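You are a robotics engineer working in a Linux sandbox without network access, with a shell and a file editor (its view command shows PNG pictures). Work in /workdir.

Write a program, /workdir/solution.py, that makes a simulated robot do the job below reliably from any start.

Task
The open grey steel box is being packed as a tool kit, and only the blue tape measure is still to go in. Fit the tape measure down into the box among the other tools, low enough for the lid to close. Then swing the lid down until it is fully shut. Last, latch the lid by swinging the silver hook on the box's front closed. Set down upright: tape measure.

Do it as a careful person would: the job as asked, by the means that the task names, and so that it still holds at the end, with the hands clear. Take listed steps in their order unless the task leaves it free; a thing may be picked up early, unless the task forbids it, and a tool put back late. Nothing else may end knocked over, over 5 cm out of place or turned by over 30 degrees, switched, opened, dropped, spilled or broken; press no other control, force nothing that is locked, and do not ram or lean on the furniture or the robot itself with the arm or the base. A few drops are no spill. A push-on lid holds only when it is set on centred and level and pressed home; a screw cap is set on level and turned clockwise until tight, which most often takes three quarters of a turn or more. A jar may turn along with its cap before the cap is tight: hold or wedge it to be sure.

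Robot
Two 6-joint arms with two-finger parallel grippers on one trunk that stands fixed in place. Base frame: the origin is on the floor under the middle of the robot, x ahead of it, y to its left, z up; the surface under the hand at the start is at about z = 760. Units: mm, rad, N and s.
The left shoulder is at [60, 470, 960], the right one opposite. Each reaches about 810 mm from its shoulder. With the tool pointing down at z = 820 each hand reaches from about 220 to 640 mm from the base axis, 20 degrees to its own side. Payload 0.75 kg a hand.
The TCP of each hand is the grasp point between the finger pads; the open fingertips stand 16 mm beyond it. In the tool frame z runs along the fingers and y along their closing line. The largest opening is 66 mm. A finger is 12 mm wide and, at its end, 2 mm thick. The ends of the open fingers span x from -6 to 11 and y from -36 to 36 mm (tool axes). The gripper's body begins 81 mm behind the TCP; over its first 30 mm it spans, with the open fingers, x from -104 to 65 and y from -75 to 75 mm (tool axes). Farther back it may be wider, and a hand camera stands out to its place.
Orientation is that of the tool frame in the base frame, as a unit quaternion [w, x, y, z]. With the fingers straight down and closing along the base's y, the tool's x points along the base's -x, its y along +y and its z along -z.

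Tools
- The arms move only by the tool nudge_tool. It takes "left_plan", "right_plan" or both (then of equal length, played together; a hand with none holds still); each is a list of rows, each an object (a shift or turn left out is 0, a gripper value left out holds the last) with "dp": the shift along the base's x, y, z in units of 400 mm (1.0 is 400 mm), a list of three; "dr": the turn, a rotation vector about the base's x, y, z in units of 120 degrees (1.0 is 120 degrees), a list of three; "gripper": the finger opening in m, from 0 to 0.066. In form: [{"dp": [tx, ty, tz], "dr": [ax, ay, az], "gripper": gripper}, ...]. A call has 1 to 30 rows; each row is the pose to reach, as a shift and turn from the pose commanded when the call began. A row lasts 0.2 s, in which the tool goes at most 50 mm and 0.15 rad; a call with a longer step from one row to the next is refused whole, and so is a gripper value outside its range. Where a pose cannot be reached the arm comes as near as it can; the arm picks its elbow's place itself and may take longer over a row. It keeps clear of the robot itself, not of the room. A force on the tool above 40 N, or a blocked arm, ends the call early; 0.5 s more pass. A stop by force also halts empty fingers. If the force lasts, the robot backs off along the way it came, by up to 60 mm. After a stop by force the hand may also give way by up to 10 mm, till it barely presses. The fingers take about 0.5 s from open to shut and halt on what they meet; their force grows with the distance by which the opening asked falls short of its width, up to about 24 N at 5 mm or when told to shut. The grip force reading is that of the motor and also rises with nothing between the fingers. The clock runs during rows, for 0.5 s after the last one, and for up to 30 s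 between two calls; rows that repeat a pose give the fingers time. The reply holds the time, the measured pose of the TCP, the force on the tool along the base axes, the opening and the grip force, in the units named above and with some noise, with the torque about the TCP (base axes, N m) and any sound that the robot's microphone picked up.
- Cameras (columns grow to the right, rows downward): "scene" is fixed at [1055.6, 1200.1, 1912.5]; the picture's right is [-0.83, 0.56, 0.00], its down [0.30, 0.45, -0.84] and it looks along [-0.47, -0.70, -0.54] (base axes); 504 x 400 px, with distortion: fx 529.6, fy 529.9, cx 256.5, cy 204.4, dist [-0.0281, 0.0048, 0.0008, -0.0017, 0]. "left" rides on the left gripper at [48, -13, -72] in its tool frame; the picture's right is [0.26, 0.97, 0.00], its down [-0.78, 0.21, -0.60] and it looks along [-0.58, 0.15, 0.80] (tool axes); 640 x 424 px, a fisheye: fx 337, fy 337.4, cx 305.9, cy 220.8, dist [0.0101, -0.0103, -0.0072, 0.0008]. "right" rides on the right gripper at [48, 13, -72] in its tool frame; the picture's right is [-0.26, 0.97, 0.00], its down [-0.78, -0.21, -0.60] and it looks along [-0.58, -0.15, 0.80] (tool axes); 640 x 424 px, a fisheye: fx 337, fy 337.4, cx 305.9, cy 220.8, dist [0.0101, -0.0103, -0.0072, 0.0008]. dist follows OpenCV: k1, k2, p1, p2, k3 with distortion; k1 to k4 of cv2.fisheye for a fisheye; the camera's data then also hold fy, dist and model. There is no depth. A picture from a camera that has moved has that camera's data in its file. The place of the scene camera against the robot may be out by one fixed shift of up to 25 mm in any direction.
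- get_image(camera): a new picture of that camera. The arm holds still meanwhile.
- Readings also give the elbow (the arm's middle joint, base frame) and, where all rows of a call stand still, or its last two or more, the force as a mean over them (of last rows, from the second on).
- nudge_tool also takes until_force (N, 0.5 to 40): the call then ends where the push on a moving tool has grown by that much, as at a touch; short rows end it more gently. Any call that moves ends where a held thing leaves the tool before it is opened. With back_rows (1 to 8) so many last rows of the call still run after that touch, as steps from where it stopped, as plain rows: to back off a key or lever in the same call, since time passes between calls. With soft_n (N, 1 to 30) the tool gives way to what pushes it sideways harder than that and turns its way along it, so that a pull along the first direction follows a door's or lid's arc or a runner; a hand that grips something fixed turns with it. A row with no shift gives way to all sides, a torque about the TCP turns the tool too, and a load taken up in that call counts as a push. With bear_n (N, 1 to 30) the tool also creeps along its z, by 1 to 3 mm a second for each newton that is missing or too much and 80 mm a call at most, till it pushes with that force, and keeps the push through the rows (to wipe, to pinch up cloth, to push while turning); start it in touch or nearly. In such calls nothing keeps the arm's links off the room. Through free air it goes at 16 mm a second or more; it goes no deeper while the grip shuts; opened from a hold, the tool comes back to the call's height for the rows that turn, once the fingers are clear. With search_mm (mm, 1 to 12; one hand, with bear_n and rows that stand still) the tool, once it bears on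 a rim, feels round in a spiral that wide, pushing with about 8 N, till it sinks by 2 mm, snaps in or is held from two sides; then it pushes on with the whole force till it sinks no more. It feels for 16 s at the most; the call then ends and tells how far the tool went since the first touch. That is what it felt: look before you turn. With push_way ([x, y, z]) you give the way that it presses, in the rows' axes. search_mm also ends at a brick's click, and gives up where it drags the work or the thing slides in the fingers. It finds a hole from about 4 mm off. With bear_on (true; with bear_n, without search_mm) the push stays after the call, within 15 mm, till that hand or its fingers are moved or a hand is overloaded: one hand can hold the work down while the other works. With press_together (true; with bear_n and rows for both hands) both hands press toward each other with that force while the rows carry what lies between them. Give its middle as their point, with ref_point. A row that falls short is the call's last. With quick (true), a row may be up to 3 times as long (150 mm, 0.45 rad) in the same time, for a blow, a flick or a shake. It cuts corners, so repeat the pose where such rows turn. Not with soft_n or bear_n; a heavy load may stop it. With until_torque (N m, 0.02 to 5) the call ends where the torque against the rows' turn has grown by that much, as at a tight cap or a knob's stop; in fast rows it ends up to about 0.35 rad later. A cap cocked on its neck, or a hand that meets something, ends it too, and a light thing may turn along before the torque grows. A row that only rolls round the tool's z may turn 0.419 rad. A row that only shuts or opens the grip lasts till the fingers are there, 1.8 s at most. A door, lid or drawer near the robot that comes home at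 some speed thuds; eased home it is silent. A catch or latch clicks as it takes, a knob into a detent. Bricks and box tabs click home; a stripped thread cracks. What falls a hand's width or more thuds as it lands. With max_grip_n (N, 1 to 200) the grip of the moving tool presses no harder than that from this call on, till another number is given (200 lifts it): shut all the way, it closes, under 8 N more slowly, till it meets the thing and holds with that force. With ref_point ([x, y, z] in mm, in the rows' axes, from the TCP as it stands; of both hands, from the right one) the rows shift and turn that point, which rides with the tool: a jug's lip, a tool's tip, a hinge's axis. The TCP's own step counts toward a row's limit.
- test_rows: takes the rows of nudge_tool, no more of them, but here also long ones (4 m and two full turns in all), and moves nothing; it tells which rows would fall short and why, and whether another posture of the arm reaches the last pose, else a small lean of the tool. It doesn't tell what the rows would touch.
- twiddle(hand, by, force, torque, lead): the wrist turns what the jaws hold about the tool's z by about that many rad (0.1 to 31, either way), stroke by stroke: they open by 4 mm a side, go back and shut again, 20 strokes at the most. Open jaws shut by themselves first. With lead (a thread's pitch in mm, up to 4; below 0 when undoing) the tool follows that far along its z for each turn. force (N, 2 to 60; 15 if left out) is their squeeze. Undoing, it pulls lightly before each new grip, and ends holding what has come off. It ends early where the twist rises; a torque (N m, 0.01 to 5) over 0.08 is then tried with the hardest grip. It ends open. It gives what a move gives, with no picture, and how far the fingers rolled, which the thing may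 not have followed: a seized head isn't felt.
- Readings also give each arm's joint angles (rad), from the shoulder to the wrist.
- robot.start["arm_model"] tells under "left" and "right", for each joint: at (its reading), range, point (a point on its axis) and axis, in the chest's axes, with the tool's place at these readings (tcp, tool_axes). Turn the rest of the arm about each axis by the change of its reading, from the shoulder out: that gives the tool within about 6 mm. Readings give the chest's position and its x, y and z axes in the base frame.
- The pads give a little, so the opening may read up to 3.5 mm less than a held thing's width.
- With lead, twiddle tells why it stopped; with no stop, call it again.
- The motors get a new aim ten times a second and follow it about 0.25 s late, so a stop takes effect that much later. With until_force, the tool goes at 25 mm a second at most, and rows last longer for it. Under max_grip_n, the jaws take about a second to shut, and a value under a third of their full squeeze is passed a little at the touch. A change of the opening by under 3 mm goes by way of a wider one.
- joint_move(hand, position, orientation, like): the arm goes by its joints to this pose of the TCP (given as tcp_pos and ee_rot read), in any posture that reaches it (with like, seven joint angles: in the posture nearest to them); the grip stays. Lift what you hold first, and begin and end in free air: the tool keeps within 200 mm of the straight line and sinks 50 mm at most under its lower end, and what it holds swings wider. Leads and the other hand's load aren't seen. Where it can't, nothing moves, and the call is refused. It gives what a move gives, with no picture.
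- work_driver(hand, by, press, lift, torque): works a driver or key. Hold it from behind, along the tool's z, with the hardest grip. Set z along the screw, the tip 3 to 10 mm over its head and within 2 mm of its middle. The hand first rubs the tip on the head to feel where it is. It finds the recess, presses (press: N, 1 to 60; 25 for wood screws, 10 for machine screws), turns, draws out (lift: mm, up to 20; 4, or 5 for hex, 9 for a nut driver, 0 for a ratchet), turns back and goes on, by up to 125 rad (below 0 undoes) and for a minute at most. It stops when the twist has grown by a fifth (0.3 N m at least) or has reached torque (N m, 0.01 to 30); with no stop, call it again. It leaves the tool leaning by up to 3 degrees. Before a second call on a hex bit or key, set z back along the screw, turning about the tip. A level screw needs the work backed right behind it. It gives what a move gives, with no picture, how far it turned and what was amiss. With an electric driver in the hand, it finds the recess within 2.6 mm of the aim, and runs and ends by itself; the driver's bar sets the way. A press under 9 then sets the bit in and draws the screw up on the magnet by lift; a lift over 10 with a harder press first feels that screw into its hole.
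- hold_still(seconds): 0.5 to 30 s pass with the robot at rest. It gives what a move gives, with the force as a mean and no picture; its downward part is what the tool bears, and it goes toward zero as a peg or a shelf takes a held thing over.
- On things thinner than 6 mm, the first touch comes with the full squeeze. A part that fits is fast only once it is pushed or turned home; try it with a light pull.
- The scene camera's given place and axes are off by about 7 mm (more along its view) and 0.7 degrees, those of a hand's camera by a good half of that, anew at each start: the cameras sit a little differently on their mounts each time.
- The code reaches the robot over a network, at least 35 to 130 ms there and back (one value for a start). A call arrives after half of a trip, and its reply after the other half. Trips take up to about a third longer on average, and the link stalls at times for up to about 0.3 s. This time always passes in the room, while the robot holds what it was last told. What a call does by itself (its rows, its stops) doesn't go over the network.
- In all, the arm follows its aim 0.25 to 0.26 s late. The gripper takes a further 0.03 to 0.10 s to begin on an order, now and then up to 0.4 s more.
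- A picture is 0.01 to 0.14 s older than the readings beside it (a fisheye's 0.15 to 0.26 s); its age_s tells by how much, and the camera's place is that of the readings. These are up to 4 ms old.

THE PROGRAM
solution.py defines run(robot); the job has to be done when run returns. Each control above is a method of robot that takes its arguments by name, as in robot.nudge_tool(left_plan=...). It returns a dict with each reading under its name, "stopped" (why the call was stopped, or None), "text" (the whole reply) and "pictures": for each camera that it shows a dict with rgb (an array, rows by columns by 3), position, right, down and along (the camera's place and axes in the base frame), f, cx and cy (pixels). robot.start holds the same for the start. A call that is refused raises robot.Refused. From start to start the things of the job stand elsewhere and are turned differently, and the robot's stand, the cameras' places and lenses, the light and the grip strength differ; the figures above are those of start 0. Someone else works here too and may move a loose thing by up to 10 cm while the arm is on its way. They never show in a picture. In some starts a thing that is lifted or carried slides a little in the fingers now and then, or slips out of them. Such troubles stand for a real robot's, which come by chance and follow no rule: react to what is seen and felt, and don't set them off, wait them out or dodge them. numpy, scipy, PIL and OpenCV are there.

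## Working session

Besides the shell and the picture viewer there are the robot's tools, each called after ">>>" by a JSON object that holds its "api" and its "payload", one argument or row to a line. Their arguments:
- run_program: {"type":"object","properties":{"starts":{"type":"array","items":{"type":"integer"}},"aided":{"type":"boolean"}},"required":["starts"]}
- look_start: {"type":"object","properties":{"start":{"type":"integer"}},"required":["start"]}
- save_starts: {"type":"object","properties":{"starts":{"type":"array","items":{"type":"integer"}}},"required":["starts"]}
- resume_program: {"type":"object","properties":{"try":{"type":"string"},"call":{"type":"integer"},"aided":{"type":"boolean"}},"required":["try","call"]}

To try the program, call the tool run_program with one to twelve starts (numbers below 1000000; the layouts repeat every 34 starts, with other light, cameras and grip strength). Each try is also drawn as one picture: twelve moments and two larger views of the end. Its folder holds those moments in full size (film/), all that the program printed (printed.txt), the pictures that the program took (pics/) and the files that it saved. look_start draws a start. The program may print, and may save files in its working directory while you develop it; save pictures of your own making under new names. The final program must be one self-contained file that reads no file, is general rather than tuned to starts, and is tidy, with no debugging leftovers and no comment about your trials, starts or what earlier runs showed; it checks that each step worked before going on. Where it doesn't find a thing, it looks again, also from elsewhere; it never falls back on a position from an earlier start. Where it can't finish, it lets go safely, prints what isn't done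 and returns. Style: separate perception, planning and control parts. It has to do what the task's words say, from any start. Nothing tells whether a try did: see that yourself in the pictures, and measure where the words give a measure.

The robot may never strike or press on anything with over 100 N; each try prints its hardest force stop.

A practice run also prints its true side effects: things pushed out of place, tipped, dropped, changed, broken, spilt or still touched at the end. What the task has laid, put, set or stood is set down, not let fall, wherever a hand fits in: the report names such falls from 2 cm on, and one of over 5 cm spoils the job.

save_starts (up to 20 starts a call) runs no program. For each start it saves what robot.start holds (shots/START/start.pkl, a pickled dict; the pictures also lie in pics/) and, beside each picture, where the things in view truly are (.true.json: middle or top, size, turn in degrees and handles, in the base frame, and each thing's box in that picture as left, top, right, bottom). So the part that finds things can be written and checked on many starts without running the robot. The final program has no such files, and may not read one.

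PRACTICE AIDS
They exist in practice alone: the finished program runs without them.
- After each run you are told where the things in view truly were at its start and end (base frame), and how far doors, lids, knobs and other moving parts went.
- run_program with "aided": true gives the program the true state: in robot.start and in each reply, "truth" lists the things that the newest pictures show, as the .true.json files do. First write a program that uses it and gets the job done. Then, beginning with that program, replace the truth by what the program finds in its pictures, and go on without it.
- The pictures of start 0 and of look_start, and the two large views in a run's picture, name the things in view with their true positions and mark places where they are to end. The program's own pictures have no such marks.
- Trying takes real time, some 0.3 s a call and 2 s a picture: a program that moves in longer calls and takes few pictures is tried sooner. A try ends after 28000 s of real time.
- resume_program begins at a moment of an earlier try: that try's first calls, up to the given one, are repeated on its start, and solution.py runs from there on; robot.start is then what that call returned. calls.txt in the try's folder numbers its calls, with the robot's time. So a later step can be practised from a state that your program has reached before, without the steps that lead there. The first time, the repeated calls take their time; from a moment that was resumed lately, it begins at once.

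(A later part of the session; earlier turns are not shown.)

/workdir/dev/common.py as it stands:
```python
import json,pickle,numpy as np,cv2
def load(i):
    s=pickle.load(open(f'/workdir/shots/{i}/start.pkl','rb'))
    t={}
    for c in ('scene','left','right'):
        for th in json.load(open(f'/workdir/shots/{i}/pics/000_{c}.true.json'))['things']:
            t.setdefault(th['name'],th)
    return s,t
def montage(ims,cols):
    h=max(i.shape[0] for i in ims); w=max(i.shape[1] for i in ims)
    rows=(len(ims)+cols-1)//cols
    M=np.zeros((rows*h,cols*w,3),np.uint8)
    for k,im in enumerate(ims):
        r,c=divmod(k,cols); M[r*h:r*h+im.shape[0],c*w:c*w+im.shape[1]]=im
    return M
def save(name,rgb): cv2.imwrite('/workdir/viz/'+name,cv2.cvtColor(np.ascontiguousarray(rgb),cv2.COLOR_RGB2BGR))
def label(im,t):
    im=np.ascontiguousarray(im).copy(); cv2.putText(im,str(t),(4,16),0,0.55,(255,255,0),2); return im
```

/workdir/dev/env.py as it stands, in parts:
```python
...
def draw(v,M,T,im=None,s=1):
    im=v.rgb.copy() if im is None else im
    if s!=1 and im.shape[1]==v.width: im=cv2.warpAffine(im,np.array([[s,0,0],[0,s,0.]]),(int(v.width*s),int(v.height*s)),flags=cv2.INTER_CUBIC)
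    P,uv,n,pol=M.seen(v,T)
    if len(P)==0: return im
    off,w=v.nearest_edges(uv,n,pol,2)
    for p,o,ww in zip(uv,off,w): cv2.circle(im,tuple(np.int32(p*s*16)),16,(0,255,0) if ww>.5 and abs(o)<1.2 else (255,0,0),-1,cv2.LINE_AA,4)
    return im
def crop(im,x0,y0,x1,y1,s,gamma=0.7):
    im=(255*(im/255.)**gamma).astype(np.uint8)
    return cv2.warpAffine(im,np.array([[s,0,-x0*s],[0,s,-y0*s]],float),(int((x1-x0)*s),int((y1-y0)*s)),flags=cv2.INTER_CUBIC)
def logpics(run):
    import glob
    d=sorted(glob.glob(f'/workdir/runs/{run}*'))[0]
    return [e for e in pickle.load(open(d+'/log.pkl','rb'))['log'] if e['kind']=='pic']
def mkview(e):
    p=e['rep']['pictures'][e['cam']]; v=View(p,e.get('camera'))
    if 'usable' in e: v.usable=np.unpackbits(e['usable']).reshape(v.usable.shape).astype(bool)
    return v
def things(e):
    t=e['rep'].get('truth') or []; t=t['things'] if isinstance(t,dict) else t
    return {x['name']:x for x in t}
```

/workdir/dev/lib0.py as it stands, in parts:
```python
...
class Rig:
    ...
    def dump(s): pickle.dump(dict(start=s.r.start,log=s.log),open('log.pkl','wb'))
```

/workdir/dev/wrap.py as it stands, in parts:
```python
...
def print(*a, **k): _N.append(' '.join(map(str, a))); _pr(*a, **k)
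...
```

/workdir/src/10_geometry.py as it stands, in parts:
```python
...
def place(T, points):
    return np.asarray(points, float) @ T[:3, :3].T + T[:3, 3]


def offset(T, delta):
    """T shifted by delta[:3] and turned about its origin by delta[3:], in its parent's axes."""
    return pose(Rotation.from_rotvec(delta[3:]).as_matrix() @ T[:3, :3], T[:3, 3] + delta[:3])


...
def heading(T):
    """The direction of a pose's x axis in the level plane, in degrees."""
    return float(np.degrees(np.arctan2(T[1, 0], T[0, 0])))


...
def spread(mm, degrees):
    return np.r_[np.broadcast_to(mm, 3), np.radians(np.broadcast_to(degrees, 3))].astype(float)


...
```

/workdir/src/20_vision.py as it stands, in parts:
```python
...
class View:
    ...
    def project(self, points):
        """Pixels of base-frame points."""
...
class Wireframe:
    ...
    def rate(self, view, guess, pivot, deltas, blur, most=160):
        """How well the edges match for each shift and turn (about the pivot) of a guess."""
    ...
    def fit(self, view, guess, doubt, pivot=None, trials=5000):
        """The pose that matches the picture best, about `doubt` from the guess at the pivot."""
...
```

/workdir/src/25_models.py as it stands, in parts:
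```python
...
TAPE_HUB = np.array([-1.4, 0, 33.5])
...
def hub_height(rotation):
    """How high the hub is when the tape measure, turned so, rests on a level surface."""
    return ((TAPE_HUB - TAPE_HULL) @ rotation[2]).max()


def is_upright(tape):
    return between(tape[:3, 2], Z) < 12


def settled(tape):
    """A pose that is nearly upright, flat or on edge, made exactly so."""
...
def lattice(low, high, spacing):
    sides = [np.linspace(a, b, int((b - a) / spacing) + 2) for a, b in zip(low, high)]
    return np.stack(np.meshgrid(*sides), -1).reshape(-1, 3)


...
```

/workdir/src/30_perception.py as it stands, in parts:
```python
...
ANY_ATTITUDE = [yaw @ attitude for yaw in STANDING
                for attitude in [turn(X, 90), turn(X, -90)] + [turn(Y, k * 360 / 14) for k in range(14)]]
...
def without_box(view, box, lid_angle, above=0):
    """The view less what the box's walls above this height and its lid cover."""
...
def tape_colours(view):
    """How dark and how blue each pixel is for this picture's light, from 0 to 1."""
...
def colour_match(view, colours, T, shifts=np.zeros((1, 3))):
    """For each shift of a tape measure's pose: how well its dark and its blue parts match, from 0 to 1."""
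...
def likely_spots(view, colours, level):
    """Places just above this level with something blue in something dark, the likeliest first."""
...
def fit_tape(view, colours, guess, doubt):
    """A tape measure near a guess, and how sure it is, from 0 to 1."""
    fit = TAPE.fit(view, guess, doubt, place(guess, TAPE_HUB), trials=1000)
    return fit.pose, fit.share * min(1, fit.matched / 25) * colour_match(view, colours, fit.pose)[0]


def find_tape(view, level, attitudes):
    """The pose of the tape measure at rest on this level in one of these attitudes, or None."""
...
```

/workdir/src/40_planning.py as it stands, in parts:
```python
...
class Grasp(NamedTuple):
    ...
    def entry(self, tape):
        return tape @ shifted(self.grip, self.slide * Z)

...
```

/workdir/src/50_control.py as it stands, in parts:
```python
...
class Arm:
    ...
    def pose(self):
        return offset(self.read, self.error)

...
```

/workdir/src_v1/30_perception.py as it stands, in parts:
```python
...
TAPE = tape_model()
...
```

```bash
cd /workdir; cat src/50_control.py src/60_task.py
```

```text
# ----------------------------------------------------------------------------
# Control
# ----------------------------------------------------------------------------

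FAST, STEADY, GENTLE, SLOW = 42, 25, 12, 8  # mm per row


class Arm:
    """One arm and its camera. Its poses are the readings, corrected by what the camera has shown."""

    def __init__(self, robot, side):
        self.robot, self.side = robot, side
        self.sign = 1 if side == "left" else -1
        start = robot.start
        chest = pose(np.transpose(start["chest axes"]), start["chest position"])
        self.chain = Kinematics(start["arm_model"][side], chest)
        self.shoulder = self.chain.points[1]
        self.error = np.zeros(6)
        self.lead = np.zeros(6)
        self.sag = np.zeros(6)
        self.seen_box = False
        self._note(start)
        self.home = self.q
        self.mount = calibrate_mount(start["pictures"][side], self.read, self.opening)
        self.held = None
        self.asked = FULL_OPENING
        self.trail = []

    def _note(self, reply):
        w, x, y, z = reply[f"{self.side}_ee_rot"]
        self.read = pose(Rotation.from_quat([x, y, z, w]).as_matrix(), reply[f"{self.side}_tcp_pos"])
        angles = np.array(reply[f"{self.side}_joint angles"])[self.chain.used]
        self.q = self.chain.solve(self.read, angles)[0]
        self.opening = reply[f"{self.side}_grip_width"]

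    @property
    def pose(self):
        return offset(self.read, self.error)

    def pose_at(self, q):
        return offset(self.chain.forward(q)[0], self.error)

    def posture_for(self, target):
        """Rough joint angles for a pose with the fingers pointing down."""
        way = target[:3, 3] - self.shoulder
        bearing = np.arctan2(way[1], way[0])
        roll = (np.arctan2(-target[1, 0], -target[0, 0]) - bearing + np.pi) % (2 * np.pi) - np.pi
        return np.array([-bearing * self.sign, 0.2, 1.7, 0, 1.2, roll * self.sign])

    def joints_for(self, target, seed=None):
        """Joint angles for a pose, clear of the limits, of full stretch and of a straight wrist, or None."""
        q, miss = self.chain.solve(offset(target, -self.error), self.q if seed is None else seed, margin=0.03)
        return q if miss < 0.5 and q[2] > 0.6 and q[4] > 0.15 else None

    def look(self):
        view = View(self.robot.get_image(camera=self.side)["pictures"][self.side], self.pose @ self.mount)
        for hull in finger_hulls(self.opening):
            view.ignore(place(self.pose, hull))
        return view

    def body(self):
        """Points of the hand and of what it holds, in the tool frame."""
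        load = [] if self.held is None else [place(self.held, TAPE_BULK)]
        return np.vstack([PALM, finger_points(self.opening), *load])

    def grip(self, opening):
        self._note(self.robot.nudge_tool(**{f"{self.side}_plan": [{"gripper": opening / 1000}] * 2}))
        self.asked = opening
        self.trail.append((self.q, opening))

    def holds(self):
        return self.held is not None and self.opening > TAPE_WIDTH - 8

    def mark(self):
        """Note this as the safe place to go back to."""
        self.trail = [(self.q, self.asked)]

    def retrace(self):
        """Undo the moves and grips made since the mark, the last one first."""
        for opening, steps in groupby(self.trail[::-1], key=lambda step: step[1]):
            self.grip(opening)
            self.run([q for q, _ in steps])
        self.mark()

    def _friction(self, q):
        """The angle by which each joint's command has to lead before the joint moves."""
        reach = np.linalg.norm((self.chain.forward(q)[0][:3, 3] - self.shoulder)[:2])
        return np.radians([0.16, 0.25 + 0.0022 * reach, 0.52, 0.28, 0.28, 0.15])

    def _commands(self, path):
        """Joint commands that lead a path by the friction, in steps that a row allows."""
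        q, lead = self.q, self.lead
        commands = [q + lead]
        for goal in path:
            way = np.sign(goal - q) * (np.abs(goal - q) > 3e-4)
            lead = lead + way * np.maximum(0.8 * self._friction(goal) - way * (lead - self.sag), 0)
            for command in ([q + lead] if len(commands) == 1 else []) + [goal + lead]:
                step = difference(self.chain.forward(command)[0], self.chain.forward(commands[-1])[0])
                commands += list(np.linspace(commands[-1], command, rows_for(step, 46) + 1)[1:])
            q = goal
        return commands

    def run(self, path):
        """Follow joint angles."""
        before, commands = self.q, self._commands(path)
        for first in range(0, len(commands) - 1, 30):
            begin, *poses = (self.chain.forward(q)[0] for q in commands[first:first + 31])
            rows = [{"dp": (d[:3] / 400).tolist(), "dr": (d[3:] / np.radians(120)).tolist()}
                    for d in (difference(T, begin) for T in poses)]
            reply = self.robot.nudge_tool(**{f"{self.side}_plan": rows})
            self._note(reply)
            if reply["stopped"]:
                self.lead = np.zeros(6)
                self.trail += [(q, self.asked) for q in path[:np.linalg.norm(path - self.q, axis=1).argmin()]]
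                if "left the tool" in reply["stopped"]:
                    raise Lost("the tape measure slipped out of the fingers")
                raise Trouble(f"the {self.side} arm was stopped: {reply['stopped']}")
        self.trail += [(q, self.asked) for q in path]
        self.lead = commands[-1] - self.q
        friction, way = self._friction(self.q), np.sign(self.q - before)
        slid = (np.abs(self.q - before) > 0.004) & (way * (path[-1] - [before, *path][-2]) > 0)
        self.sag = np.where(slid, self.lead - way * friction,
                            np.clip(self.sag, self.lead - friction, self.lead + friction))

    def follow(self, targets, pace=STEADY):
        """Go through poses on straight lines."""
        T, q, path = self.pose, self.q, []
        for target in targets:
            step = difference(target, T)
            count = rows_for(step, pace)
            for k in range(1, count + 1):
                q, miss = self.chain.solve(offset(offset(T, step * k / count), -self.error), q, margin=0.02)
                if miss > 8:
                    raise Trouble(f"a pose is out of the {self.side} arm's reach")
                path.append(q)
            T = target
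        self.run(path)

    def swing(self, goal, pace=FAST):
        """Go to joint angles through free air."""
        poses = [self.chain.forward(q)[0] for q in np.linspace(self.q, goal, 9)]
        count = max(rows_for(8 * difference(b, a), pace) for a, b in zip(poses, poses[1:]))
        self.run(np.linspace(self.q, goal, count + 1)[1:])

    def settle(self, target, tolerance=1.2):
        """Take out what friction has left of the way to a pose in free air."""
        for _ in range(3):
            if apart(target, self.pose) < tolerance:
                break
            self.follow([target], SLOW)

    def creep(self, way, limit, step=2.5):
        """Go on in small steps until the tool stays behind, and ease off; tells whether that came within the limit."""
        start, stalls, sag = self.pose, 0, self.sag
        while stalls < 2:
            gone = difference(self.pose, start)[:3] @ way
            if gone > limit:
                return False
            self.follow([shifted(start, way * (gone + step))], SLOW)
            progress = difference(self.pose, start)[:3] @ way - gone
            stalls = stalls + 1 if progress < 0.3 * step else 0
            sag = self.sag if progress > 0.7 * step else sag
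            note('creep', difference(self.pose, start))
        self.sag = sag
        self.follow([shifted(self.pose, -0.6 * way)], SLOW)
        return True


def rows_for(step, pace):
    return int(max(np.linalg.norm(step[:3]), 330 * np.linalg.norm(step[3:])) / pace) + 1


# ----------------------------------------------------------------------------
# The job
# ----------------------------------------------------------------------------

class Job:
    def __init__(self, robot):
        self.robot = robot
        self.left, self.right = Arm(robot, "left"), Arm(robot, "right")
        self.box = None
        self.box_in_scene = None
        self.box_surveyed = False
        self.lid = LID_OPEN

    # Looking and moving

    def scene(self):
        return View(self.robot.get_image(camera="scene")["pictures"]["scene"])

    def locate_box(self):
        for _ in range(3):
            self.box = self.box_in_scene = find_box(self.scene(), self.lid)
            if self.box is not None:
                note('box', self.box)
                return
        raise Trouble("the box was not found")

    def watch_box(self):
        """Follow the box if the scene camera shows that it has been moved."""
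        moved = track_box(self.scene(), self.box_in_scene, self.lid)
        if moved is not None:
            self.box = offset(self.box, difference(moved, self.box_in_scene))
            self.box_in_scene = moved
            self.left.seen_box = self.right.seen_box = False

    def align(self, arm, view, doubt, hook=None):
        """Correct the box's place and the hand's turn by a hand's picture; tells whether it shows the box."""
        around = copy(view)
        if arm.held is not None:
            around.ignore(place(arm.pose @ arm.held, TAPE_BULK[::3]))
        doubt, trials = (doubt, 5000) if arm.seen_box else (spread(15, 3.5), 20000)
        fit = box_model(self.lid, hook).fit(around, self.box, doubt, arm.pose[:3, 3], trials)
        shown = fit.share > 0.42 and fit.matched > 35
        if shown:
            hand = inverse(fit.pose) @ arm.pose
            if not self.box_surveyed:
                self.box = shifted(self.box, arm.read[:3, 3] - place(self.box, hand[:3, 3]))
            arm.error = difference(self.box @ hand, arm.read)
            arm.seen_box = True
            view.camera = arm.pose @ arm.mount
        note('sight', fit.share, int(fit.matched), self.box, arm.error, log=dict(camera=view.camera, box=self.box, lid=self.lid, tool=arm.pose))
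        return shown

    def sight(self, arm, doubt=spread(4, 1.2), hook=None):
        view = arm.look()
        self.align(arm, view, doubt, hook)
        return view

    def travel(self, arm, target, seed=None, pace=FAST):
        goal = arm.joints_for(target, arm.posture_for(target) if seed is None else seed)
        if goal is None:
            raise Trouble(f"a pose is out of the {arm.side} arm's reach")
        self.travel_to(arm, goal, pace)

    def travel_to(self, arm, goal, pace=FAST):
        things = Block(self.box, (-500, -900, -50), (500, 900, TAPE_HEIGHT))
        for stop in plan_route(arm, goal, obstacles(self.box, self.lid) + [things]):
            arm.swing(stop, pace)
        if arm.held is None:
            arm.mark()

    def approach(self, arm, target, seed=None, pace=FAST, hook=None):
        """Go to a pose that depends on the box, until the hand's picture shows that it is there."""
        for lift in (0, 0, 15, 30, 0):
            self.travel(arm, shifted(target(), lift * Z), seed, pace)
            self.watch_box()
            view = arm.look()
            if not self.align(arm, view, spread(7, 2.5), hook):
                arm.seen_box = False
            elif apart(arm.pose, target()) < 35 + lift:
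                return view
        raise Trouble(f"the {arm.side} hand's camera does not show the box where it is expected")

    def vantage(self, arm, point, distance):
        return vantage(arm, place(self.box, point), along_box(arm, self.box), distance)

    def view_of(self, arm, point, distance):
        """Look along the box at a point given in its frame."""
        self.travel(arm, self.vantage(arm, point, distance))
        return self.sight(arm, spread(6, 2))

    # The tape measure

    def choose_spot(self, arm):
        for x, y, distance in ((-45, 110, 330), (-30, 80, 290), (0, 20, 360), (30, 110, 330)):
            view = self.approach(arm, lambda: self.vantage(arm, (x, y, FLOOR), distance))
            spot, clutter = plan_spot(arm, self.box, ground_clutter(view, self.box))
            note('spot', spot, clutter)
            if clutter < 0.08:
                return spot
        raise Trouble("no free place was found in the box")

    def choose_clearing(self, arm):
        return plan_clearing(arm, self.box, ground_clutter(self.view_of(arm, (0, 500, 0), 400), self.box))

    def in_box(self, point):
        return (np.abs(place(inverse(self.box), point)[:2]) < (BOX_X, BOX_Y)).all()

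    def tape_in(self, view, attitudes=ANY_ATTITUDE):
        return find_tape(without_box(view, self.box, self.lid, TAPE_HEIGHT + 3), self.box[2, 3] + 1, attitudes)

    def search_tape(self, arm, near=None, attitudes=ANY_ATTITUDE):
        """Look for the tape measure near a point, then all over the table and in the box."""
        looks = [(-20, 330, 400), (-20, 470, 400), (-110, 260, 330), (80, 260, 330), (0, 600, 400), (-30, 60, 330)]
        if near is not None:
            looks.insert(0, (*place(inverse(self.box), near)[:2], 320))
        for x, y, distance in looks:
            tape = self.tape_in(self.view_of(arm, (x, y, TAPE_HUB[2]), distance), attitudes)
            if tape is not None:
                return tape
        raise Trouble("the tape measure was not found")

    def follow_tape(self, arm, tape):
        view = self.sight(arm)
        found = track_tape(view, tape, spread((6, 6, 2), (1, 1, 5)))
        return self.tape_in(view) if found is None else settled(found)

    def reach_tape(self, arm, tape):
        """Bring the open fingers around the tape measure, looking again on the way; returns its pose and the grasp."""
        for _ in range(5):
            grasp = plan_grasp(arm, tape, obstacles(self.box, self.lid))
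            self.travel(arm, leaned(arm, backed(grasp.entry(tape), 100), grasp.entry(tape)[:3, 3]))
            arm.grip(grasp.opening)
            for last in (False, True):
                seen = self.follow_tape(arm, tape)
                if seen is None or apart(seen, tape) > 14:
                    break
                tape = seen
                arm.settle(backed(grasp.entry(tape), 42))
                if last:
                    arm.follow([grasp.entry(tape)], SLOW)
                    note('at grasp', difference(arm.pose, grasp.entry(tape)))
                    if grasp.slide:
                        arm.follow([tape @ shifted(grasp.grip, -8 * Z)], 3)
                    return tape, grasp
            arm.retrace()
            tape = self.search_tape(arm, tape[:3, 3]) if seen is None else seen
        raise Trouble("the tape measure kept moving")

    def check_hold(self, arm, view):
        """Update how the tape measure sits in the fingers."""
        if not arm.holds():
            raise Lost("the tape measure is not in the fingers")
        in_hand = copy(view)
        in_hand.camera = arm.mount
        found = track_tape(in_hand, arm.held, spread((4, 1, 4), (1, 7, 1)))
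        if found is not None:
            arm.held = found
        note('held', place(arm.held, TAPE_HUB), np.degrees(np.arctan2(arm.held[0, 2], -arm.held[2, 2])), arm.opening)

    def pick_tape(self, arm, tape):
        """Grip the tape measure and lift it clear; returns the pose that it had, and the grasp."""
        tape, grasp = self.reach_tape(arm, tape)
        arm.grip(0)
        arm.held = grasp.held()
        arm.follow([backed(arm.pose, 15)], SLOW)
        self.check_hold(arm, arm.look())
        clear = backed(arm.pose, 50)
        lift = 85 if is_upright(tape) or self.in_box(tape[:3, 3]) else 25
        arm.follow([clear, leaned(arm, shifted(clear, lift * Z))])
        return tape, grasp

    def set_down(self, arm, opening):
        """Lower the tape measure until it is borne, and let go; returns its pose."""
        if not arm.creep(-Z, 25):
            raise Trouble("nothing came to bear the tape measure")
        if not arm.holds():
            raise Lost("the tape measure is not in the fingers")
        tape = arm.pose @ arm.held
        note('down', inverse(self.box) @ tape, between(tape[:3, 2], Z))
        arm.grip(opening)
        arm.held = None
        return tape

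    def turn_tape(self, arm, grasp, clearing):
        """Set a fallen tape measure on its foot, or else on its side, from where the next grasp can."""
        def above(height):
            return shifted(plan_set_down(arm, clearing, grasp.stands_it_up(), obstacles(self.box, self.lid)), height * Z)

        self.travel(arm, above(80), pace=STEADY)
        self.check_hold(arm, self.sight(arm, spread(6, 2)))
        arm.follow([above(12)], GENTLE)
        tape = self.set_down(arm, FULL_OPENING)
        free = shifted(arm.pose, grasp.slide * tape[:3, 2])
        arm.follow([free, backed(free, 60)], SLOW)

    def place_tape(self, arm, spot):
        """Stand the tape measure on a spot of the box's floor; returns its pose."""
        def above(height):
            return hold_over(arm, self.box, spot + height * Z)

        self.check_hold(arm, self.approach(arm, lambda: above(RIM + 22), pace=STEADY))
        for height in (RIM + 12, RIM - 20, 55, 10):
            arm.follow([above(height)], GENTLE)
            arm.settle(above(height), 2.5)
            note('above', height, difference(arm.pose, above(height)))
            if 10 < height < RIM:
                self.check_hold(arm, self.sight(arm))
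        return self.set_down(arm, RELEASE_OPENING)

    def rise(self, arm):
        """Take the empty hand up until it is clear of the box."""
        arm.held = None
        start = arm.pose
        lift = max(self.box[2, 3] + RIM + 60 - start[2, 3], 0)
        arm.mark()
        if lift > 35:
            arm.follow([backed(start, 35), leaned(arm, shifted(start, lift * Z), axis=self.box[:3, 0])], GENTLE)
        arm.grip(FULL_OPENING)
        arm.mark()

    def pack_tape(self):
        arm, clearing = self.left, None
        self.locate_box()
        spot = self.choose_spot(arm)
        tape = self.search_tape(arm, attitudes=STANDING)
        for _ in range(9):
            if clearing is None and not is_upright(tape):
                clearing = self.choose_clearing(arm)
                note('clearing', clearing)
            placed = False
            try:
                tape, grasp = self.pick_tape(arm, tape)
                if is_upright(tape):
                    tape, placed = self.place_tape(arm, spot), True
                else:
                    self.turn_tape(arm, grasp, clearing)
            except Lost as mishap:
                print(f"Looking again: {mishap}.")
            left_at = arm.pose[:3, 3]
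            self.rise(arm)
            tape = self.search_tape(arm, left_at)
            note('now', inverse(self.box) @ tape, between(tape[:3, 2], Z), tr())
            if placed and is_upright(tape) and self.in_box(tape[:3, 3]):
                self.box_surveyed = True
                return
        raise Trouble("the tape measure kept slipping")

    # The lid

    def swing_lid(self, arm):
        """Take the lid between the fingers at its side and lower it until it is just ajar."""
        astride = LID_OPEN - 7.5
        self.approach(arm, lambda: fork_pose(self.box, astride, -70, FULL_OPENING), FORK_POSTURE)
        arm.settle(fork_pose(self.box, astride, -25, FULL_OPENING), 3)
        self.sight(arm)
        arm.follow([fork_pose(self.box, astride, 30, FULL_OPENING)], GENTLE)
        arm.grip(FORK_OPENING)
        arm.follow([fork_pose(self.box, angle, 30, FORK_OPENING) for angle in range(100, 50, -4)], GENTLE)
        arm.grip(FULL_OPENING)
        arm.follow([fork_pose(self.box, angle, 32, FULL_OPENING, min(FORK_SLOPE, 46 - angle))
                    for angle in range(46, 13, -4)], GENTLE)
        self.lid = 12
        self.sight(arm, spread(7, 2.5))
        note(tr())

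    def ease_lid_home(self, arm):
        """Rest the lower finger on the rim and draw it out, so that the lid slides down its slope."""
        arm.follow([fork_pose(self.box, 8, 24, FULL_OPENING, FORK_SLOPE)], SLOW)
        if not arm.creep(-Z, 30):
            raise Trouble("the finger did not meet the box's rim")
        note('rest', place(inverse(self.box) @ arm.pose, (2, 36, 16)), arm.opening)
        outward = self.box[:3, 1]
        arm.follow([shifted(arm.pose, 33 * outward)], 1.5)
        self.lid = 0
        arm.mark()
        arm.follow([shifted(arm.pose, 50 * outward + 30 * Z)], GENTLE)
        arm.mark()

    def shut_lid(self):
        arm = self.left
        self.swing_lid(arm)
        self.ease_lid_home(arm)
        if not lid_is_shut(self.sight(arm), self.box):
            raise Trouble("the lid does not show as shut")
        note(tr())
        self.travel_to(arm, arm.home)

    # The hook

    def latch(self):
        arm, angle = self.right, HOOK_OPEN
        rotation, entry = plan_push(arm, self.box)

        def ready(distance):
            return backed(hook_push(self.box, rotation, entry, 0)[0], distance)

        self.approach(arm, lambda: ready(130), PUSH_POSTURE, hook=angle)
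        for overshoot in (4, 7, 10):
            arm.settle(ready(50), 3)
            self.sight(arm, hook=angle)
            arm.settle(ready(35), 2)
            poses = hook_push(self.box, rotation, entry, overshoot)
            arm.follow(poses[:1], SLOW)
            note('entry', difference(arm.pose, poses[0]), rotation[:, 1], entry)
            arm.follow(poses[1:], 4)
            note('pushed', difference(arm.pose, poses[-1]))
            clear = hook_push(self.box, rotation, entry, -8)[-1]
            arm.follow([clear, backed(clear, 50)], SLOW)
            arm.mark()
            angle = hook_angle(self.sight(arm, hook=0), self.box)
            note(tr())
            if angle is not None and angle <= 2:
                arm.follow([backed(clear, 110)])
                self.travel_to(arm, arm.home)
                return
        raise Trouble("the hook does not show as closed")

    # Giving up

    def let_go(self):
        """Go back the way that led into the work, which also puts a held tape measure back."""
        for arm in (self.left, self.right):
            try:
                arm.retrace()
            except (Trouble, self.robot.Refused) as trouble:
                print(f"The {arm.side} hand could not go back: {trouble}.")


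def run(robot):
    job = Job(robot)
    steps = [(job.pack_tape, "standing the tape measure in the box"), (job.shut_lid, "shutting the lid"),
             (job.latch, "latching the hook")]
    for done, (step, _) in enumerate(steps):
        try:
            step()
        except (Trouble, robot.Refused) as trouble:
            print(f"Stopped: {trouble}. Not done: {', '.join(name for _, name in steps[done:])}.")
            job.let_go()
            return
    print("The tape measure stands in the box, the lid is shut and the hook is closed.")
```

```bash
cd /workdir; cat dev/mk.sh dev/wrap.py dev/ed.py dev/e8.py dev/st.py dev/t31.py dev/env.py dev/show.py; nproc
```

```text
#!/bin/bash
# mk.sh [extra file]: development build
cd /workdir
cat src/*.py "$@" dev/wrap.py > solution.py
python3 -m py_compile solution.py


# ---- development only
import pickle as _pk, traceback as _tb
_run = run
class _Log:
    def __init__(s, r): s._r = r; s.log = []; s.start = r.start; s.Refused = r.Refused; s.truth = r.start.get('truth'); s.n = 0; s.snap = {}
    def __getattr__(s, k):
        f = getattr(s._r, k)
        def call(**kw):
            if _J: s.snap[s.n] = _state()
            rep = f(**kw); s.n += 1
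            if rep.get('truth'): s.truth = rep['truth']
            s.log.append(dict(kind='pic' if k == 'get_image' else 'move', cam=kw.get('camera'), rep=rep, kw=kw, n=s.n))
            if k != 'get_image' and any(w in rep['text'].lower() for w in ('sound', 'heard', 'click', 'thud', 'short')) or rep.get('stopped'):
                _N.append('  [%d] ' % s.n + ' '.join(l for l in rep['text'].split('\n') if not l.startswith(('left_', 'right_', 'chest', 'left joints', 'right joints')))[:260])
            return rep
        return call
_look = Arm.look
def _look2(self):
    v = _look(self); self.robot.log[-1].update(camera=v.camera, tool=self.pose, read=self.read, mount=self.mount, opening=self.opening, usable=np.packbits(v.usable)); return v
Arm.look = _look2
def note(*a, log=None):
    if log: _L.log[-1].update(log)
    def f(x):
        if isinstance(x, np.ndarray):
            if x.shape == (4, 4): x = np.r_[x[:3, 3], heading(x)]
            elif x.shape == (6,): x = np.r_[x[:3], np.degrees(x[3:])]
            return '[' + ' '.join('%.1f' % v for v in x.ravel()) + ']'
        return '%.2f' % x if isinstance(x, (float, np.floating)) else str(x)
    _N.append(' '.join(['%d:' % _L.n, *map(f, a)]))
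_J = []; _N = []; _pr = print
def print(*a, **k): _N.append(' '.join(map(str, a))); _pr(*a, **k)
def _state():
    j = _J[0]
    return _pk.dumps(dict(job={k: v for k, v in vars(j).items() if isinstance(v, (int, float, np.ndarray))}, **{h: {k: v for k, v in vars(getattr(j, h)).items() if k not in ('robot', 'chain', 'trail')} for h in ('left', 'right')}))
_init = Job.__init__
def _init2(self, robot): _init(self, robot); _J[:] = [self]
Job.__init__ = _init2
def resume(robot, name, n):
    import glob
    d = _pk.load(open(sorted(glob.glob('/workdir/runs/%s*' % name))[0] + '/log.pkl', 'rb')); robot.start = d['start']; robot.n = n
    j = Job(robot); st = _pk.loads(d['snap'][n]); vars(j).update(st['job']); vars(j.left).update(st['left']); vars(j.right).update(st['right'])
    return j
def tr():
    t = _L.truth or []; t = t['things'] if isinstance(t, dict) else t; t = {x['name']: x for x in t}
    return ' '.join('%s %s' % (k[-4:], t[k].get('now', t[k].get('centre', [0])[:2])) for k in ('steel battery box', 'battery box lid', 'battery box hook') if k in t)
def run(robot):
    global _L
    _L = _Log(robot)
    try: _run(_L)
    except Exception: _tb.print_exc(file=__import__('sys').stdout)
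    finally: open('notes.txt', 'w').write('\n'.join(_N) + '\n'); _pk.dump(dict(start=_L.start, log=_L.log, snap={**_L.snap, **({_L.n: _state()} if _J else {})}), open('log.pkl', 'wb'))
def sub(f,a,b,n=1):
    f='/workdir/src/'+f; s=open(f).read(); assert s.count(a)>=1,(f,a); open(f,'w').write(s.replace(a,b) if n==0 else s.replace(a,b,n))
def cut(f,a,b,new):
    f='/workdir/src/'+f; s=open(f).read(); i=s.index(a); j=s.index(b,i) if b else len(s); open(f,'w').write(s[:i]+new+s[j:])
G,V,M,P,L,C,T='10_geometry.py','20_vision.py','25_models.py','30_perception.py','40_planning.py','50_control.py','60_task.py'

def tt():
    t = _L.truth or []; t = t['things'] if isinstance(t, dict) else t; t = {x['name']: x for x in t}.get('tape measure')
    return t and (t['centre'],t['yaw'],t['tilt'])
def topple(job,rng,kind):
    arm=job.left; job.locate_box()
    tape=job.reach_tape(arm,job.search_tape(arm)); arm.grip(0)
    arm.follow([backed(arm.pose,50)])
    for k in range(200):
        if kind==0: R=turn(Y,rng.choice((-1,1))*rng.uniform(56,62)); h=rng.uniform(65,72)
        else: R=turn(X,rng.choice((-1,1))*rng.uniform(25,40))@turn(Y,rng.uniform(-30,30)); h=rng.uniform(75,120)
        p=place(job.box,(rng.uniform(-30,40),rng.uniform(250,320),h))
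        T=pose(turn(Z,rng.uniform(0,360))@DOWN@R,p); q=arm.joints_for(T,arm.posture_for(T))
        if q is not None and q[4]>.4 and clearance([T,backed(T,70)],PALM,obstacles(job.box,job.lid)+[Block(job.box,(-500,-900,-50),(500,900,30))])>8: break
    job.travel_to(arm,q); arm.grip(66); arm.follow([backed(arm.pose,70)]); job.rise(arm)
def run(robot):
    job=Job(robot); arm=job.left; rng=np.random.default_rng(int(robot.start['pictures']['scene']['rgb'].sum()))
    topple(job,rng,int(rng.random()<.4))
    for x, y, distance in ((-20, 330, 400), (-20, 470, 400)):
        job.view_of(arm,(x,y,33),distance); note(tt())
    c=np.array(tt()[0])
    for yaw in (-90,0,-135):
        try:
            job.travel(arm,vantage(arm,c,job.box[:3,:3]@turn(Z,yaw)@DOWN,260)); job.sight(arm,spread(6,2))
        except Trouble as t: note(str(t))
import pickle,sys,glob,numpy as np
for r in sorted(glob.glob('/workdir/runs/%s*'%sys.argv[1]),key=lambda r:(r.split('_')[0],int(r.split('start')[1]))):
    N=open(r+'/notes.txt').read().split('\n'); d=pickle.load(open(r+'/log.pkl','rb')); out=[]; last=None; held=False; p0=None
    for e in d['log']:
        rep=e['rep']
        if e['kind']=='pic':
            t=rep.get('truth') or []; t=t['things'] if isinstance(t,dict) else t; t={x['name']:x for x in t}
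            if 'tape measure' in t:
                c=np.array(t['tape measure']['centre'])
                if not held and (last is None or np.abs(c-last).max()>5): out.append('T%s'%c.astype(int).tolist()); last=c
        elif 'left_plan' in e['kw']:
            w=rep['left_grip_width']
            if not held and 25<w<35 and rep['left_grip_force']>10: held=True; t0=rep['time_s']
            elif held and w<25: held=False; last=None; out.append('SLIP(%.1fs z%d%s)'%(rep['time_s']-t0,rep['left_tcp_pos'][2]-812,' thud' if 'thud' in rep['text'] else ''))
            elif held and w>36: held=False; out.append('set(%.0fs)'%(rep['time_s']-t0))
    H=[round(float(l.split(']')[0].split()[-1])) for l in N if ': held' in l]
    print(r.split('/')[-1],*out,'held',H,[l[:70] for l in N if l.startswith(('FAIL','Stopped','Traceback'))] or '')
from env import *
from multiprocessing import Pool
cv2.setNumThreads(1)
def cases():
    C=[]
    for r in sorted(glob.glob('/workdir/runs/01[6789]_*'))+sorted(glob.glob('/workdir/runs/02[2-9]_*')):
        r=r.split('/')[-1]
        for i,e in enumerate(logpics(r)):
            t=things(e).get('tape measure')
            if e['cam']=='left' and 'box' in e and e['opening']>60 and e['lid']>100 and e['tool'][2,3]>920: C.append((r,e,t))
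    return C
def work(a):
    r,e,t,att=a; v=mkview(e); t0=time.time()
    T,s=find_tape(without_box(v,e['box'],105,70),e['box'][2,3]+1,ANY_ATTITUDE if att else STANDING)
    if t is None: return r,e['n'],att,None,s,0,0,0,time.time()-t0,T
    d=np.linalg.norm(place(T,(0,0,33.5))-t['centre']); dy=(heading(T)-t['yaw']+180)%360-180
    return r,e['n'],att,t['tilt'],s,d,between(T[:3,2],Z)-t['tilt'],dy,time.time()-t0,T
if __name__=='__main__':
    C=cases(); print(len(C)); mode=sys.argv[1]
    if mode=='up': J=[(r,e,t,0) for r,e,t in C if r<'02' and (e['n']==4 or '%d: find_tape'%e['n'] in open('/workdir/runs/%s/notes.txt'%r).read())]
    if mode=='fallen': J=[(r,e,t,1) for r,e,t in C if t and t['tilt']>10]
    if mode=='any': J=[(r,e,t,1) for r,e,t in C if not (t and t['tilt']>10)][::3]
    with Pool(int(sys.argv[2])) as p: R=p.map(work,J,1)
    pickle.dump(R,open('/tmp/R_%s.pkl'%mode,'wb'))
    good=[x for x in R if x[3] is not None and x[5]<20 and abs(x[6])<15 and (abs(x[7])<15 or 95<x[3]<110)]
    print('good',len(good),np.round(sorted(x[4] for x in good),2)); print('time',np.mean([x[8] for x in R]))
    print('absent',np.round(sorted(x[4] for x in R if x[3] is None),2))
    for x in R:
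        if x[3] is not None and not any(x is g for g in good) and (x[4]>.15 or mode=='fallen'): print(x[0],x[1],'tilt',x[3],'s %.2f d %.0f dtilt %.0f dyaw %.0f'%x[4:8])
    print('missed',[(x[0][4:],x[1]) for x in R if x[3] is not None and x[4]<=.15 and x[3]<10 and x[1]!=4]); print('bad',np.round(sorted(x[4] for x in R if not any(x is g for g in good))[-20:],2))
import sys,glob,time; sys.path.insert(0,'/workdir/dev')
from common import *
for _f in sorted(glob.glob('/workdir/src/*.py')): exec(compile(open(_f).read(),_f,'exec'))
def note(*a,**k): pass
np.set_printoptions(suppress=True,precision=2,linewidth=170)
def true_box(t):
    b=t['safe box']; return pose(turn(Z,b['yaw']+90),(*b['top'][:2],760))
def true_tape(t):
    p=t['tape measure']; return pose(turn(Z,p['yaw']),(*p['centre'][:2],p['foot_top_z'][0]))
def deg(d): return np.r_[d[:3],np.degrees(d[3:])]
def read_pose(s,h):
    w,x,y,z=s[h+'_ee_rot']; return pose(Rotation.from_quat([x,y,z,w]).as_matrix(),s[h+'_tcp_pos'])
def draw(v,M,T,im=None,s=1):
    im=v.rgb.copy() if im is None else im
    if s!=1 and im.shape[1]==v.width: im=cv2.warpAffine(im,np.array([[s,0,0],[0,s,0.]]),(int(v.width*s),int(v.height*s)),flags=cv2.INTER_CUBIC)
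    P,uv,n,pol=M.seen(v,T)
    if len(P)==0: return im
    off,w=v.nearest_edges(uv,n,pol,2)
    for p,o,ww in zip(uv,off,w): cv2.circle(im,tuple(np.int32(p*s*16)),16,(0,255,0) if ww>.5 and abs(o)<1.2 else (255,0,0),-1,cv2.LINE_AA,4)
    return im
def crop(im,x0,y0,x1,y1,s,gamma=0.7):
    im=(255*(im/255.)**gamma).astype(np.uint8)
    return cv2.warpAffine(im,np.array([[s,0,-x0*s],[0,s,-y0*s]],float),(int((x1-x0)*s),int((y1-y0)*s)),flags=cv2.INTER_CUBIC)
def logpics(run):
    import glob
    d=sorted(glob.glob(f'/workdir/runs/{run}*'))[0]
    return [e for e in pickle.load(open(d+'/log.pkl','rb'))['log'] if e['kind']=='pic']
def mkview(e):
    p=e['rep']['pictures'][e['cam']]; v=View(p,e.get('camera'))
    if 'usable' in e: v.usable=np.unpackbits(e['usable']).reshape(v.usable.shape).astype(bool)
    return v
def things(e):
    t=e['rep'].get('truth') or []; t=t['things'] if isinstance(t,dict) else t
    return {x['name']:x for x in t}
import sys; sys.path.insert(0,'/workdir/dev')
from common import *
L=pickle.load(open(sys.argv[1]+'/log.pkl','rb'))['log']
P=[(k,e) for k,e in enumerate(L) if e['kind']=='pic']
sel=eval(sys.argv[2]) if len(sys.argv)>2 else range(len(P))
sc=float(sys.argv[3]) if len(sys.argv)>3 else 1
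cols=int(sys.argv[4]) if len(sys.argv)>4 else 3
ims=[label(cv2.resize(P[j][1]['rep']['pictures'][P[j][1]['cam']]['rgb'],None,fx=sc,fy=sc,interpolation=cv2.INTER_AREA if sc<1 else cv2.INTER_CUBIC),f"{j} {P[j][1].get('tag','')}") for j in sel]
save('a.png',montage(ims,cols))
2
```

```bash
cd /workdir/dev; cat > t32.py <<'EOF'
from env import *
import t31
cases=[('016_start28',42),('017_start2',42),('017_start25',4),('017_start25',49),('017_start5',37),('017_start6',50),('018_start47',6),('019_start58',46),('019_start63',45),('017_start6',4),('016_start0',4)]
out=[]
N=[]
def note(*a,**k): N.append(a)
import env; env.note=note
for r,n in cases:
    e=[e for e in logpics(r) if e['n']==n][0]; t=things(e)['tape measure']; v=mkview(e)
    res=[]
    im=None
    for att in (STANDING,ANY_ATTITUDE):
        N.clear(); w=without_box(v,e['box'],105,70); T=find_tape(w,e['box'][2,3]+1,att); _,F,tilt,s=N[-1]
        res.append('s %.2f tilt %.0f d %.0f dyaw %.0f'%(s,tilt,np.linalg.norm(place(F,(0,0,33.5))-t['centre']),(heading(F)-t['yaw']+180)%360-180))
        c=v.project(np.array(t['centre'],float)); out.append(label(crop(draw(v,TAPE,F),c[0]-70,c[1]-70,c[0]+70,c[1]+70,2),f'{r} {n}'))
    print(r,n,*res,sep=' | ')
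save('a.png',montage(out,6))
EOF
python3 t32.py
```

```text
016_start28 | 42 | s 0.30 tilt 0 d 6 dyaw 1 | s 0.34 tilt 96 d 6 dyaw -1
017_start2 | 42 | s 0.48 tilt 0 d 9 dyaw -1 | s 0.48 tilt 73 d 15 dyaw -179
017_start25 | 4 | s 0.39 tilt 0 d 11 dyaw 2 | s 0.46 tilt 24 d 17 dyaw 104
017_start25 | 49 | s 0.17 tilt 0 d 11 dyaw -73 | s 0.17 tilt 0 d 11 dyaw -73
017_start5 | 37 | s 0.30 tilt 0 d 4 dyaw -2 | s 0.31 tilt 78 d 10 dyaw 180
017_start6 | 50 | s 0.15 tilt 0 d 20 dyaw 59 | s 0.25 tilt 49 d 17 dyaw -178
018_start47 | 6 | s 0.46 tilt 0 d 7 dyaw -1 | s 0.48 tilt 82 d 13 dyaw -179
019_start58 | 46 | s 0.48 tilt 0 d 2 dyaw -178 | s 0.48 tilt 0 d 2 dyaw -178
019_start63 | 45 | s 0.16 tilt 0 d 21 dyaw 62 | s 0.26 tilt 51 d 20 dyaw -178
017_start6 | 4 | s 0.25 tilt 0 d 33 dyaw -78 | s 0.22 tilt 0 d 43 dyaw -106
016_start0 | 4 | s 0.29 tilt 0 d 9 dyaw 1 | s 0.26 tilt 155 d 8 dyaw -180
```

View /workdir/viz/a.png

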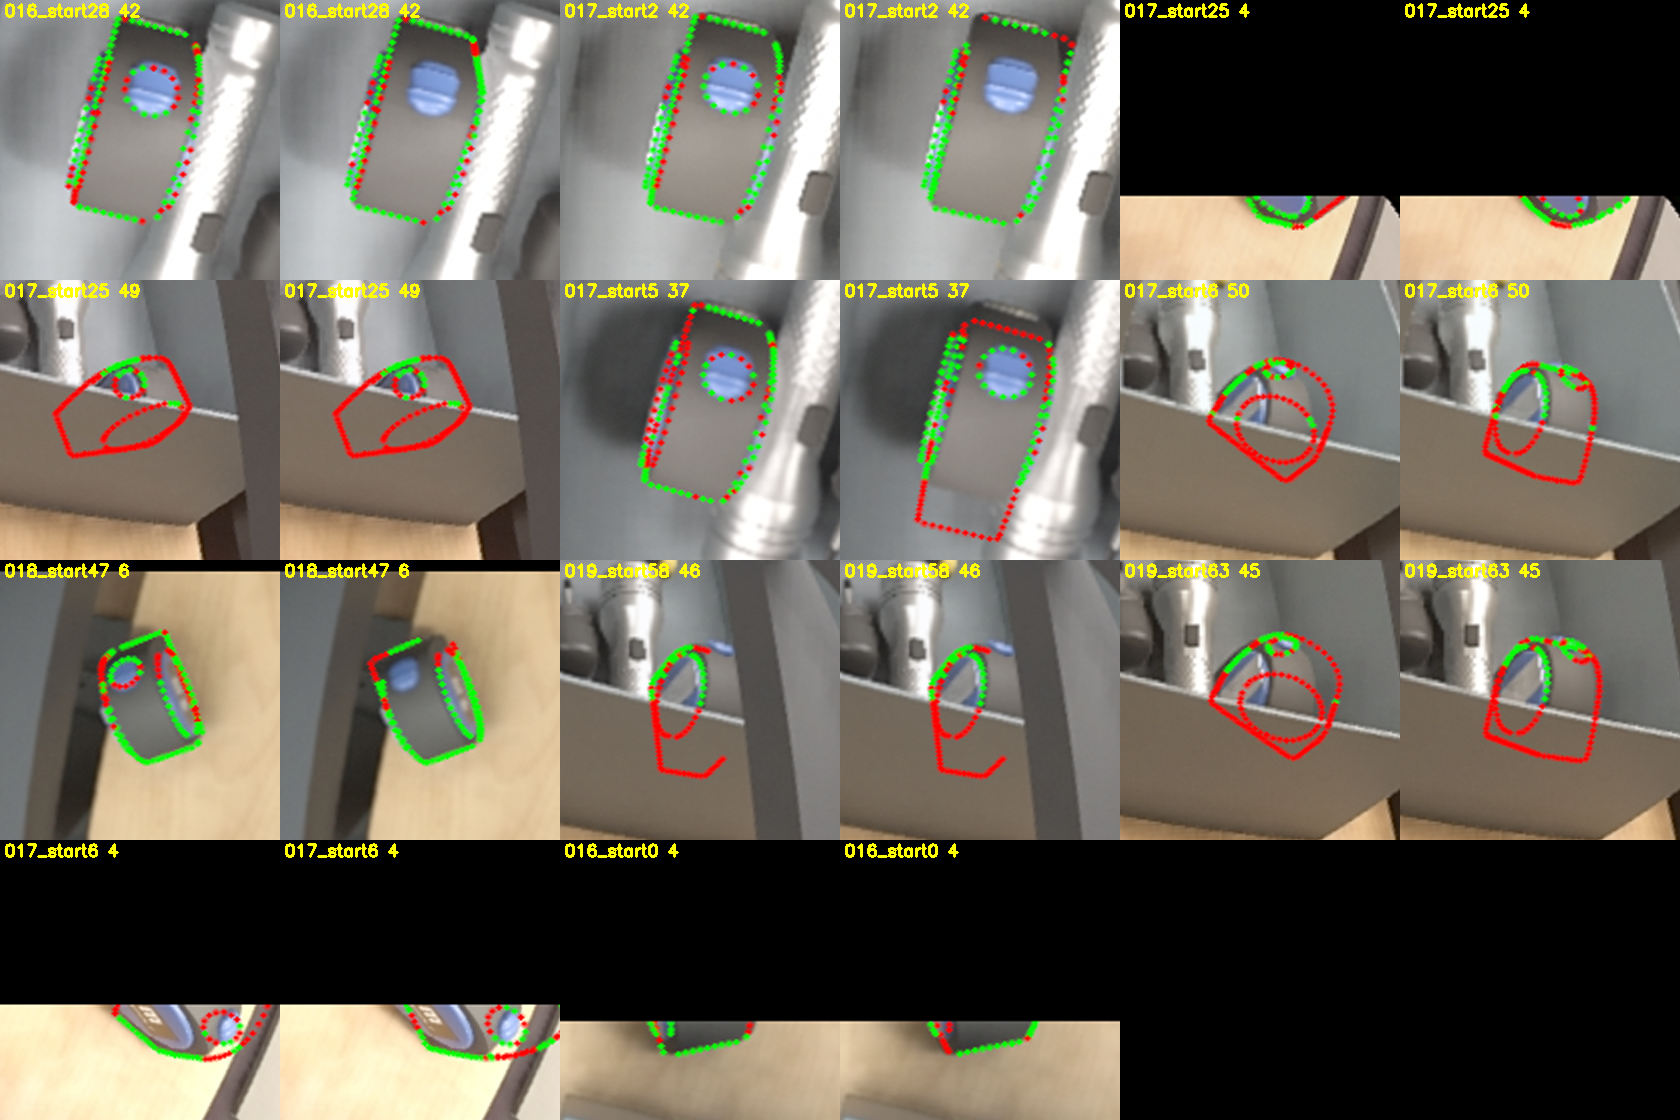

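```bash
cd /workdir/dev; grep -n "def track_tape" -A12 ../src_v1/30_perception.py; grep -n "def pack_tape" -A32 ../src_v1/60_task.py; cat > t33.py <<'EOF'
from env import *
import env,t31
from multiprocessing import Pool
cv2.setNumThreads(1)
def cands(view, level, attitudes):
    colours, eye = tape_colours(view), view.camera[:3, 3]
    shifts = lattice((-32, -32, 0), (32, 32, 0), 4)[::2]
    guesses = []
    for spot, rotation in product(likely_spots(view, colours, level), attitudes):
        hub = eye + (spot - eye) * (level + hub_height(rotation) - eye[2]) / (spot[2] - eye[2])
        guess = pose(rotation, hub - rotation @ TAPE_HUB)
        match = colour_match(view, colours, guess, shifts)
        best = np.argsort(-match)[:30]
        deltas = np.c_[shifts[best], np.zeros((30, 3))]
        merit = match[best] * (10 + np.maximum(TAPE.rate(view, guess, hub, deltas, 2, most=80), 0))
        guesses.append((merit.max(), offset(guess, deltas[merit.argmax()])))
    guesses.sort(key=lambda entry: -entry[0])
    up=[g for _,g in guesses if is_upright(g)][:4]; other=[g for _,g in guesses if not is_upright(g)][:10]
    out=[]
    for guess in up+other:
        if not is_upright(guess):
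            guess = settled(fit_tape(view, colours, guess, spread((4, 4, 2), 8))[0])
        out.append(TAPE.fit(view, guess, spread((4, 4, 2), (1, 1, 7)), place(guess, TAPE_HUB), trials=1000))
    return [tuple(f) for f in out]
def work(a):
    r,e,t=a; return r,e['n'],cands(without_box(mkview(e),e['box'],105,70),e['box'][2,3]+1,ANY_ATTITUDE)
if __name__=='__main__':
    C=t31.cases()
    J=[c for c in C if c[2] and c[2]['tilt']>10]+[c for c in C if not (c[2] and c[2]['tilt']>10)][::3]
    print(len(J))
    with Pool(2) as p: R=p.map(work,J,1)
    pickle.dump([(r,{k:v for k,v in e.items()},t,c) for (r,e,t),(_,_,c) in zip(J,R)],open('/tmp/cands.pkl','wb'))
EOF
timeout 570 python3 t33.py
```

```text
143:def track_tape(view, guess, doubt):
144-    """The tape measure where it is expected, or None."""
145-    found, sureness = fit_tape(view, tape_colours(view), guess, doubt)
146-    note('track', found, sureness)
147-    return found if sureness > 0.27 else None
206:    def pack_tape(self):
207-        arm = self.left
208-        self.locate_box()
209-        spot = self.choose_spot(arm)
210-        for _ in range(6):
211-            try:
212-                self.pick_tape(arm)
213-                self.place_tape(arm, spot)
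214-            except Lost as mishap:
215-                print(f"Looking again: {mishap}.")
216-            over_box = (np.abs(place(inverse(self.box), arm.pose[:3, 3])[:2]) < (BOX_X + 40, BOX_Y + 20)).all()
217-            self.rise(arm)
218-            if over_box and self.stands_in_box(arm, spot):
219-                self.box_surveyed = True
220-                return
221-        raise Trouble("the tape measure kept slipping")
222-
223-    # The lid
224-
225-    def swing_lid(self, arm):
226-        """Take the lid between the fingers at its side and lower it until it is just ajar."""
227-        astride = LID_OPEN - 7.5
228-        self.approach(arm, lambda: fork_pose(self.box, astride, -70, FULL_OPENING), FORK_POSTURE)
229-        arm.settle(fork_pose(self.box, astride, -25, FULL_OPENING), 3)
230-        self.sight(arm)
231-        arm.follow([fork_pose(self.box, astride, 30, FULL_OPENING)], GENTLE)
232-        arm.grip(FORK_OPENING)
233-        arm.follow([fork_pose(self.box, angle, 30, FORK_OPENING) for angle in range(100, 50, -4)], GENTLE)
234-        arm.grip(FULL_OPENING)
235-        arm.follow([fork_pose(self.box, angle, 32, FULL_OPENING, min(WEDGE, 46 - angle))
236-                    for angle in range(46, 13, -4)], GENTLE)
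237-        self.lid = 12
238-        self.sight(arm, spread(7, 2.5))
116
```

```bash
ls -la /tmp/cands.pkl; grep -n "def stands_in_box" -A16 /workdir/src_v1/60_task.py
```

```text
-rw-r--r-- 1 agent agent 99033615 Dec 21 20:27 /tmp/cands.pkl
195:    def stands_in_box(self, arm, spot):
196-        for distance in (260, 330):
197-            view = self.view_of(arm, spot + TAPE_HUB[2] * Z, distance)
198-            inside = copy(view)
199-            inside.usable = view.usable & view.outline(place(self.box, [edge.a for edge in rectangle(BOX_X, BOX_Y, RIM)]))
200-            found = find_tape(inside, self.box[2, 3] + FLOOR)
201-            if found is not None:
202-                note('stands', inverse(self.box) @ found, tr())
203-                return True
204-        return False
205-
206-    def pack_tape(self):
207-        arm = self.left
208-        self.locate_box()
209-        spot = self.choose_spot(arm)
210-        for _ in range(6):
211-            try:
```

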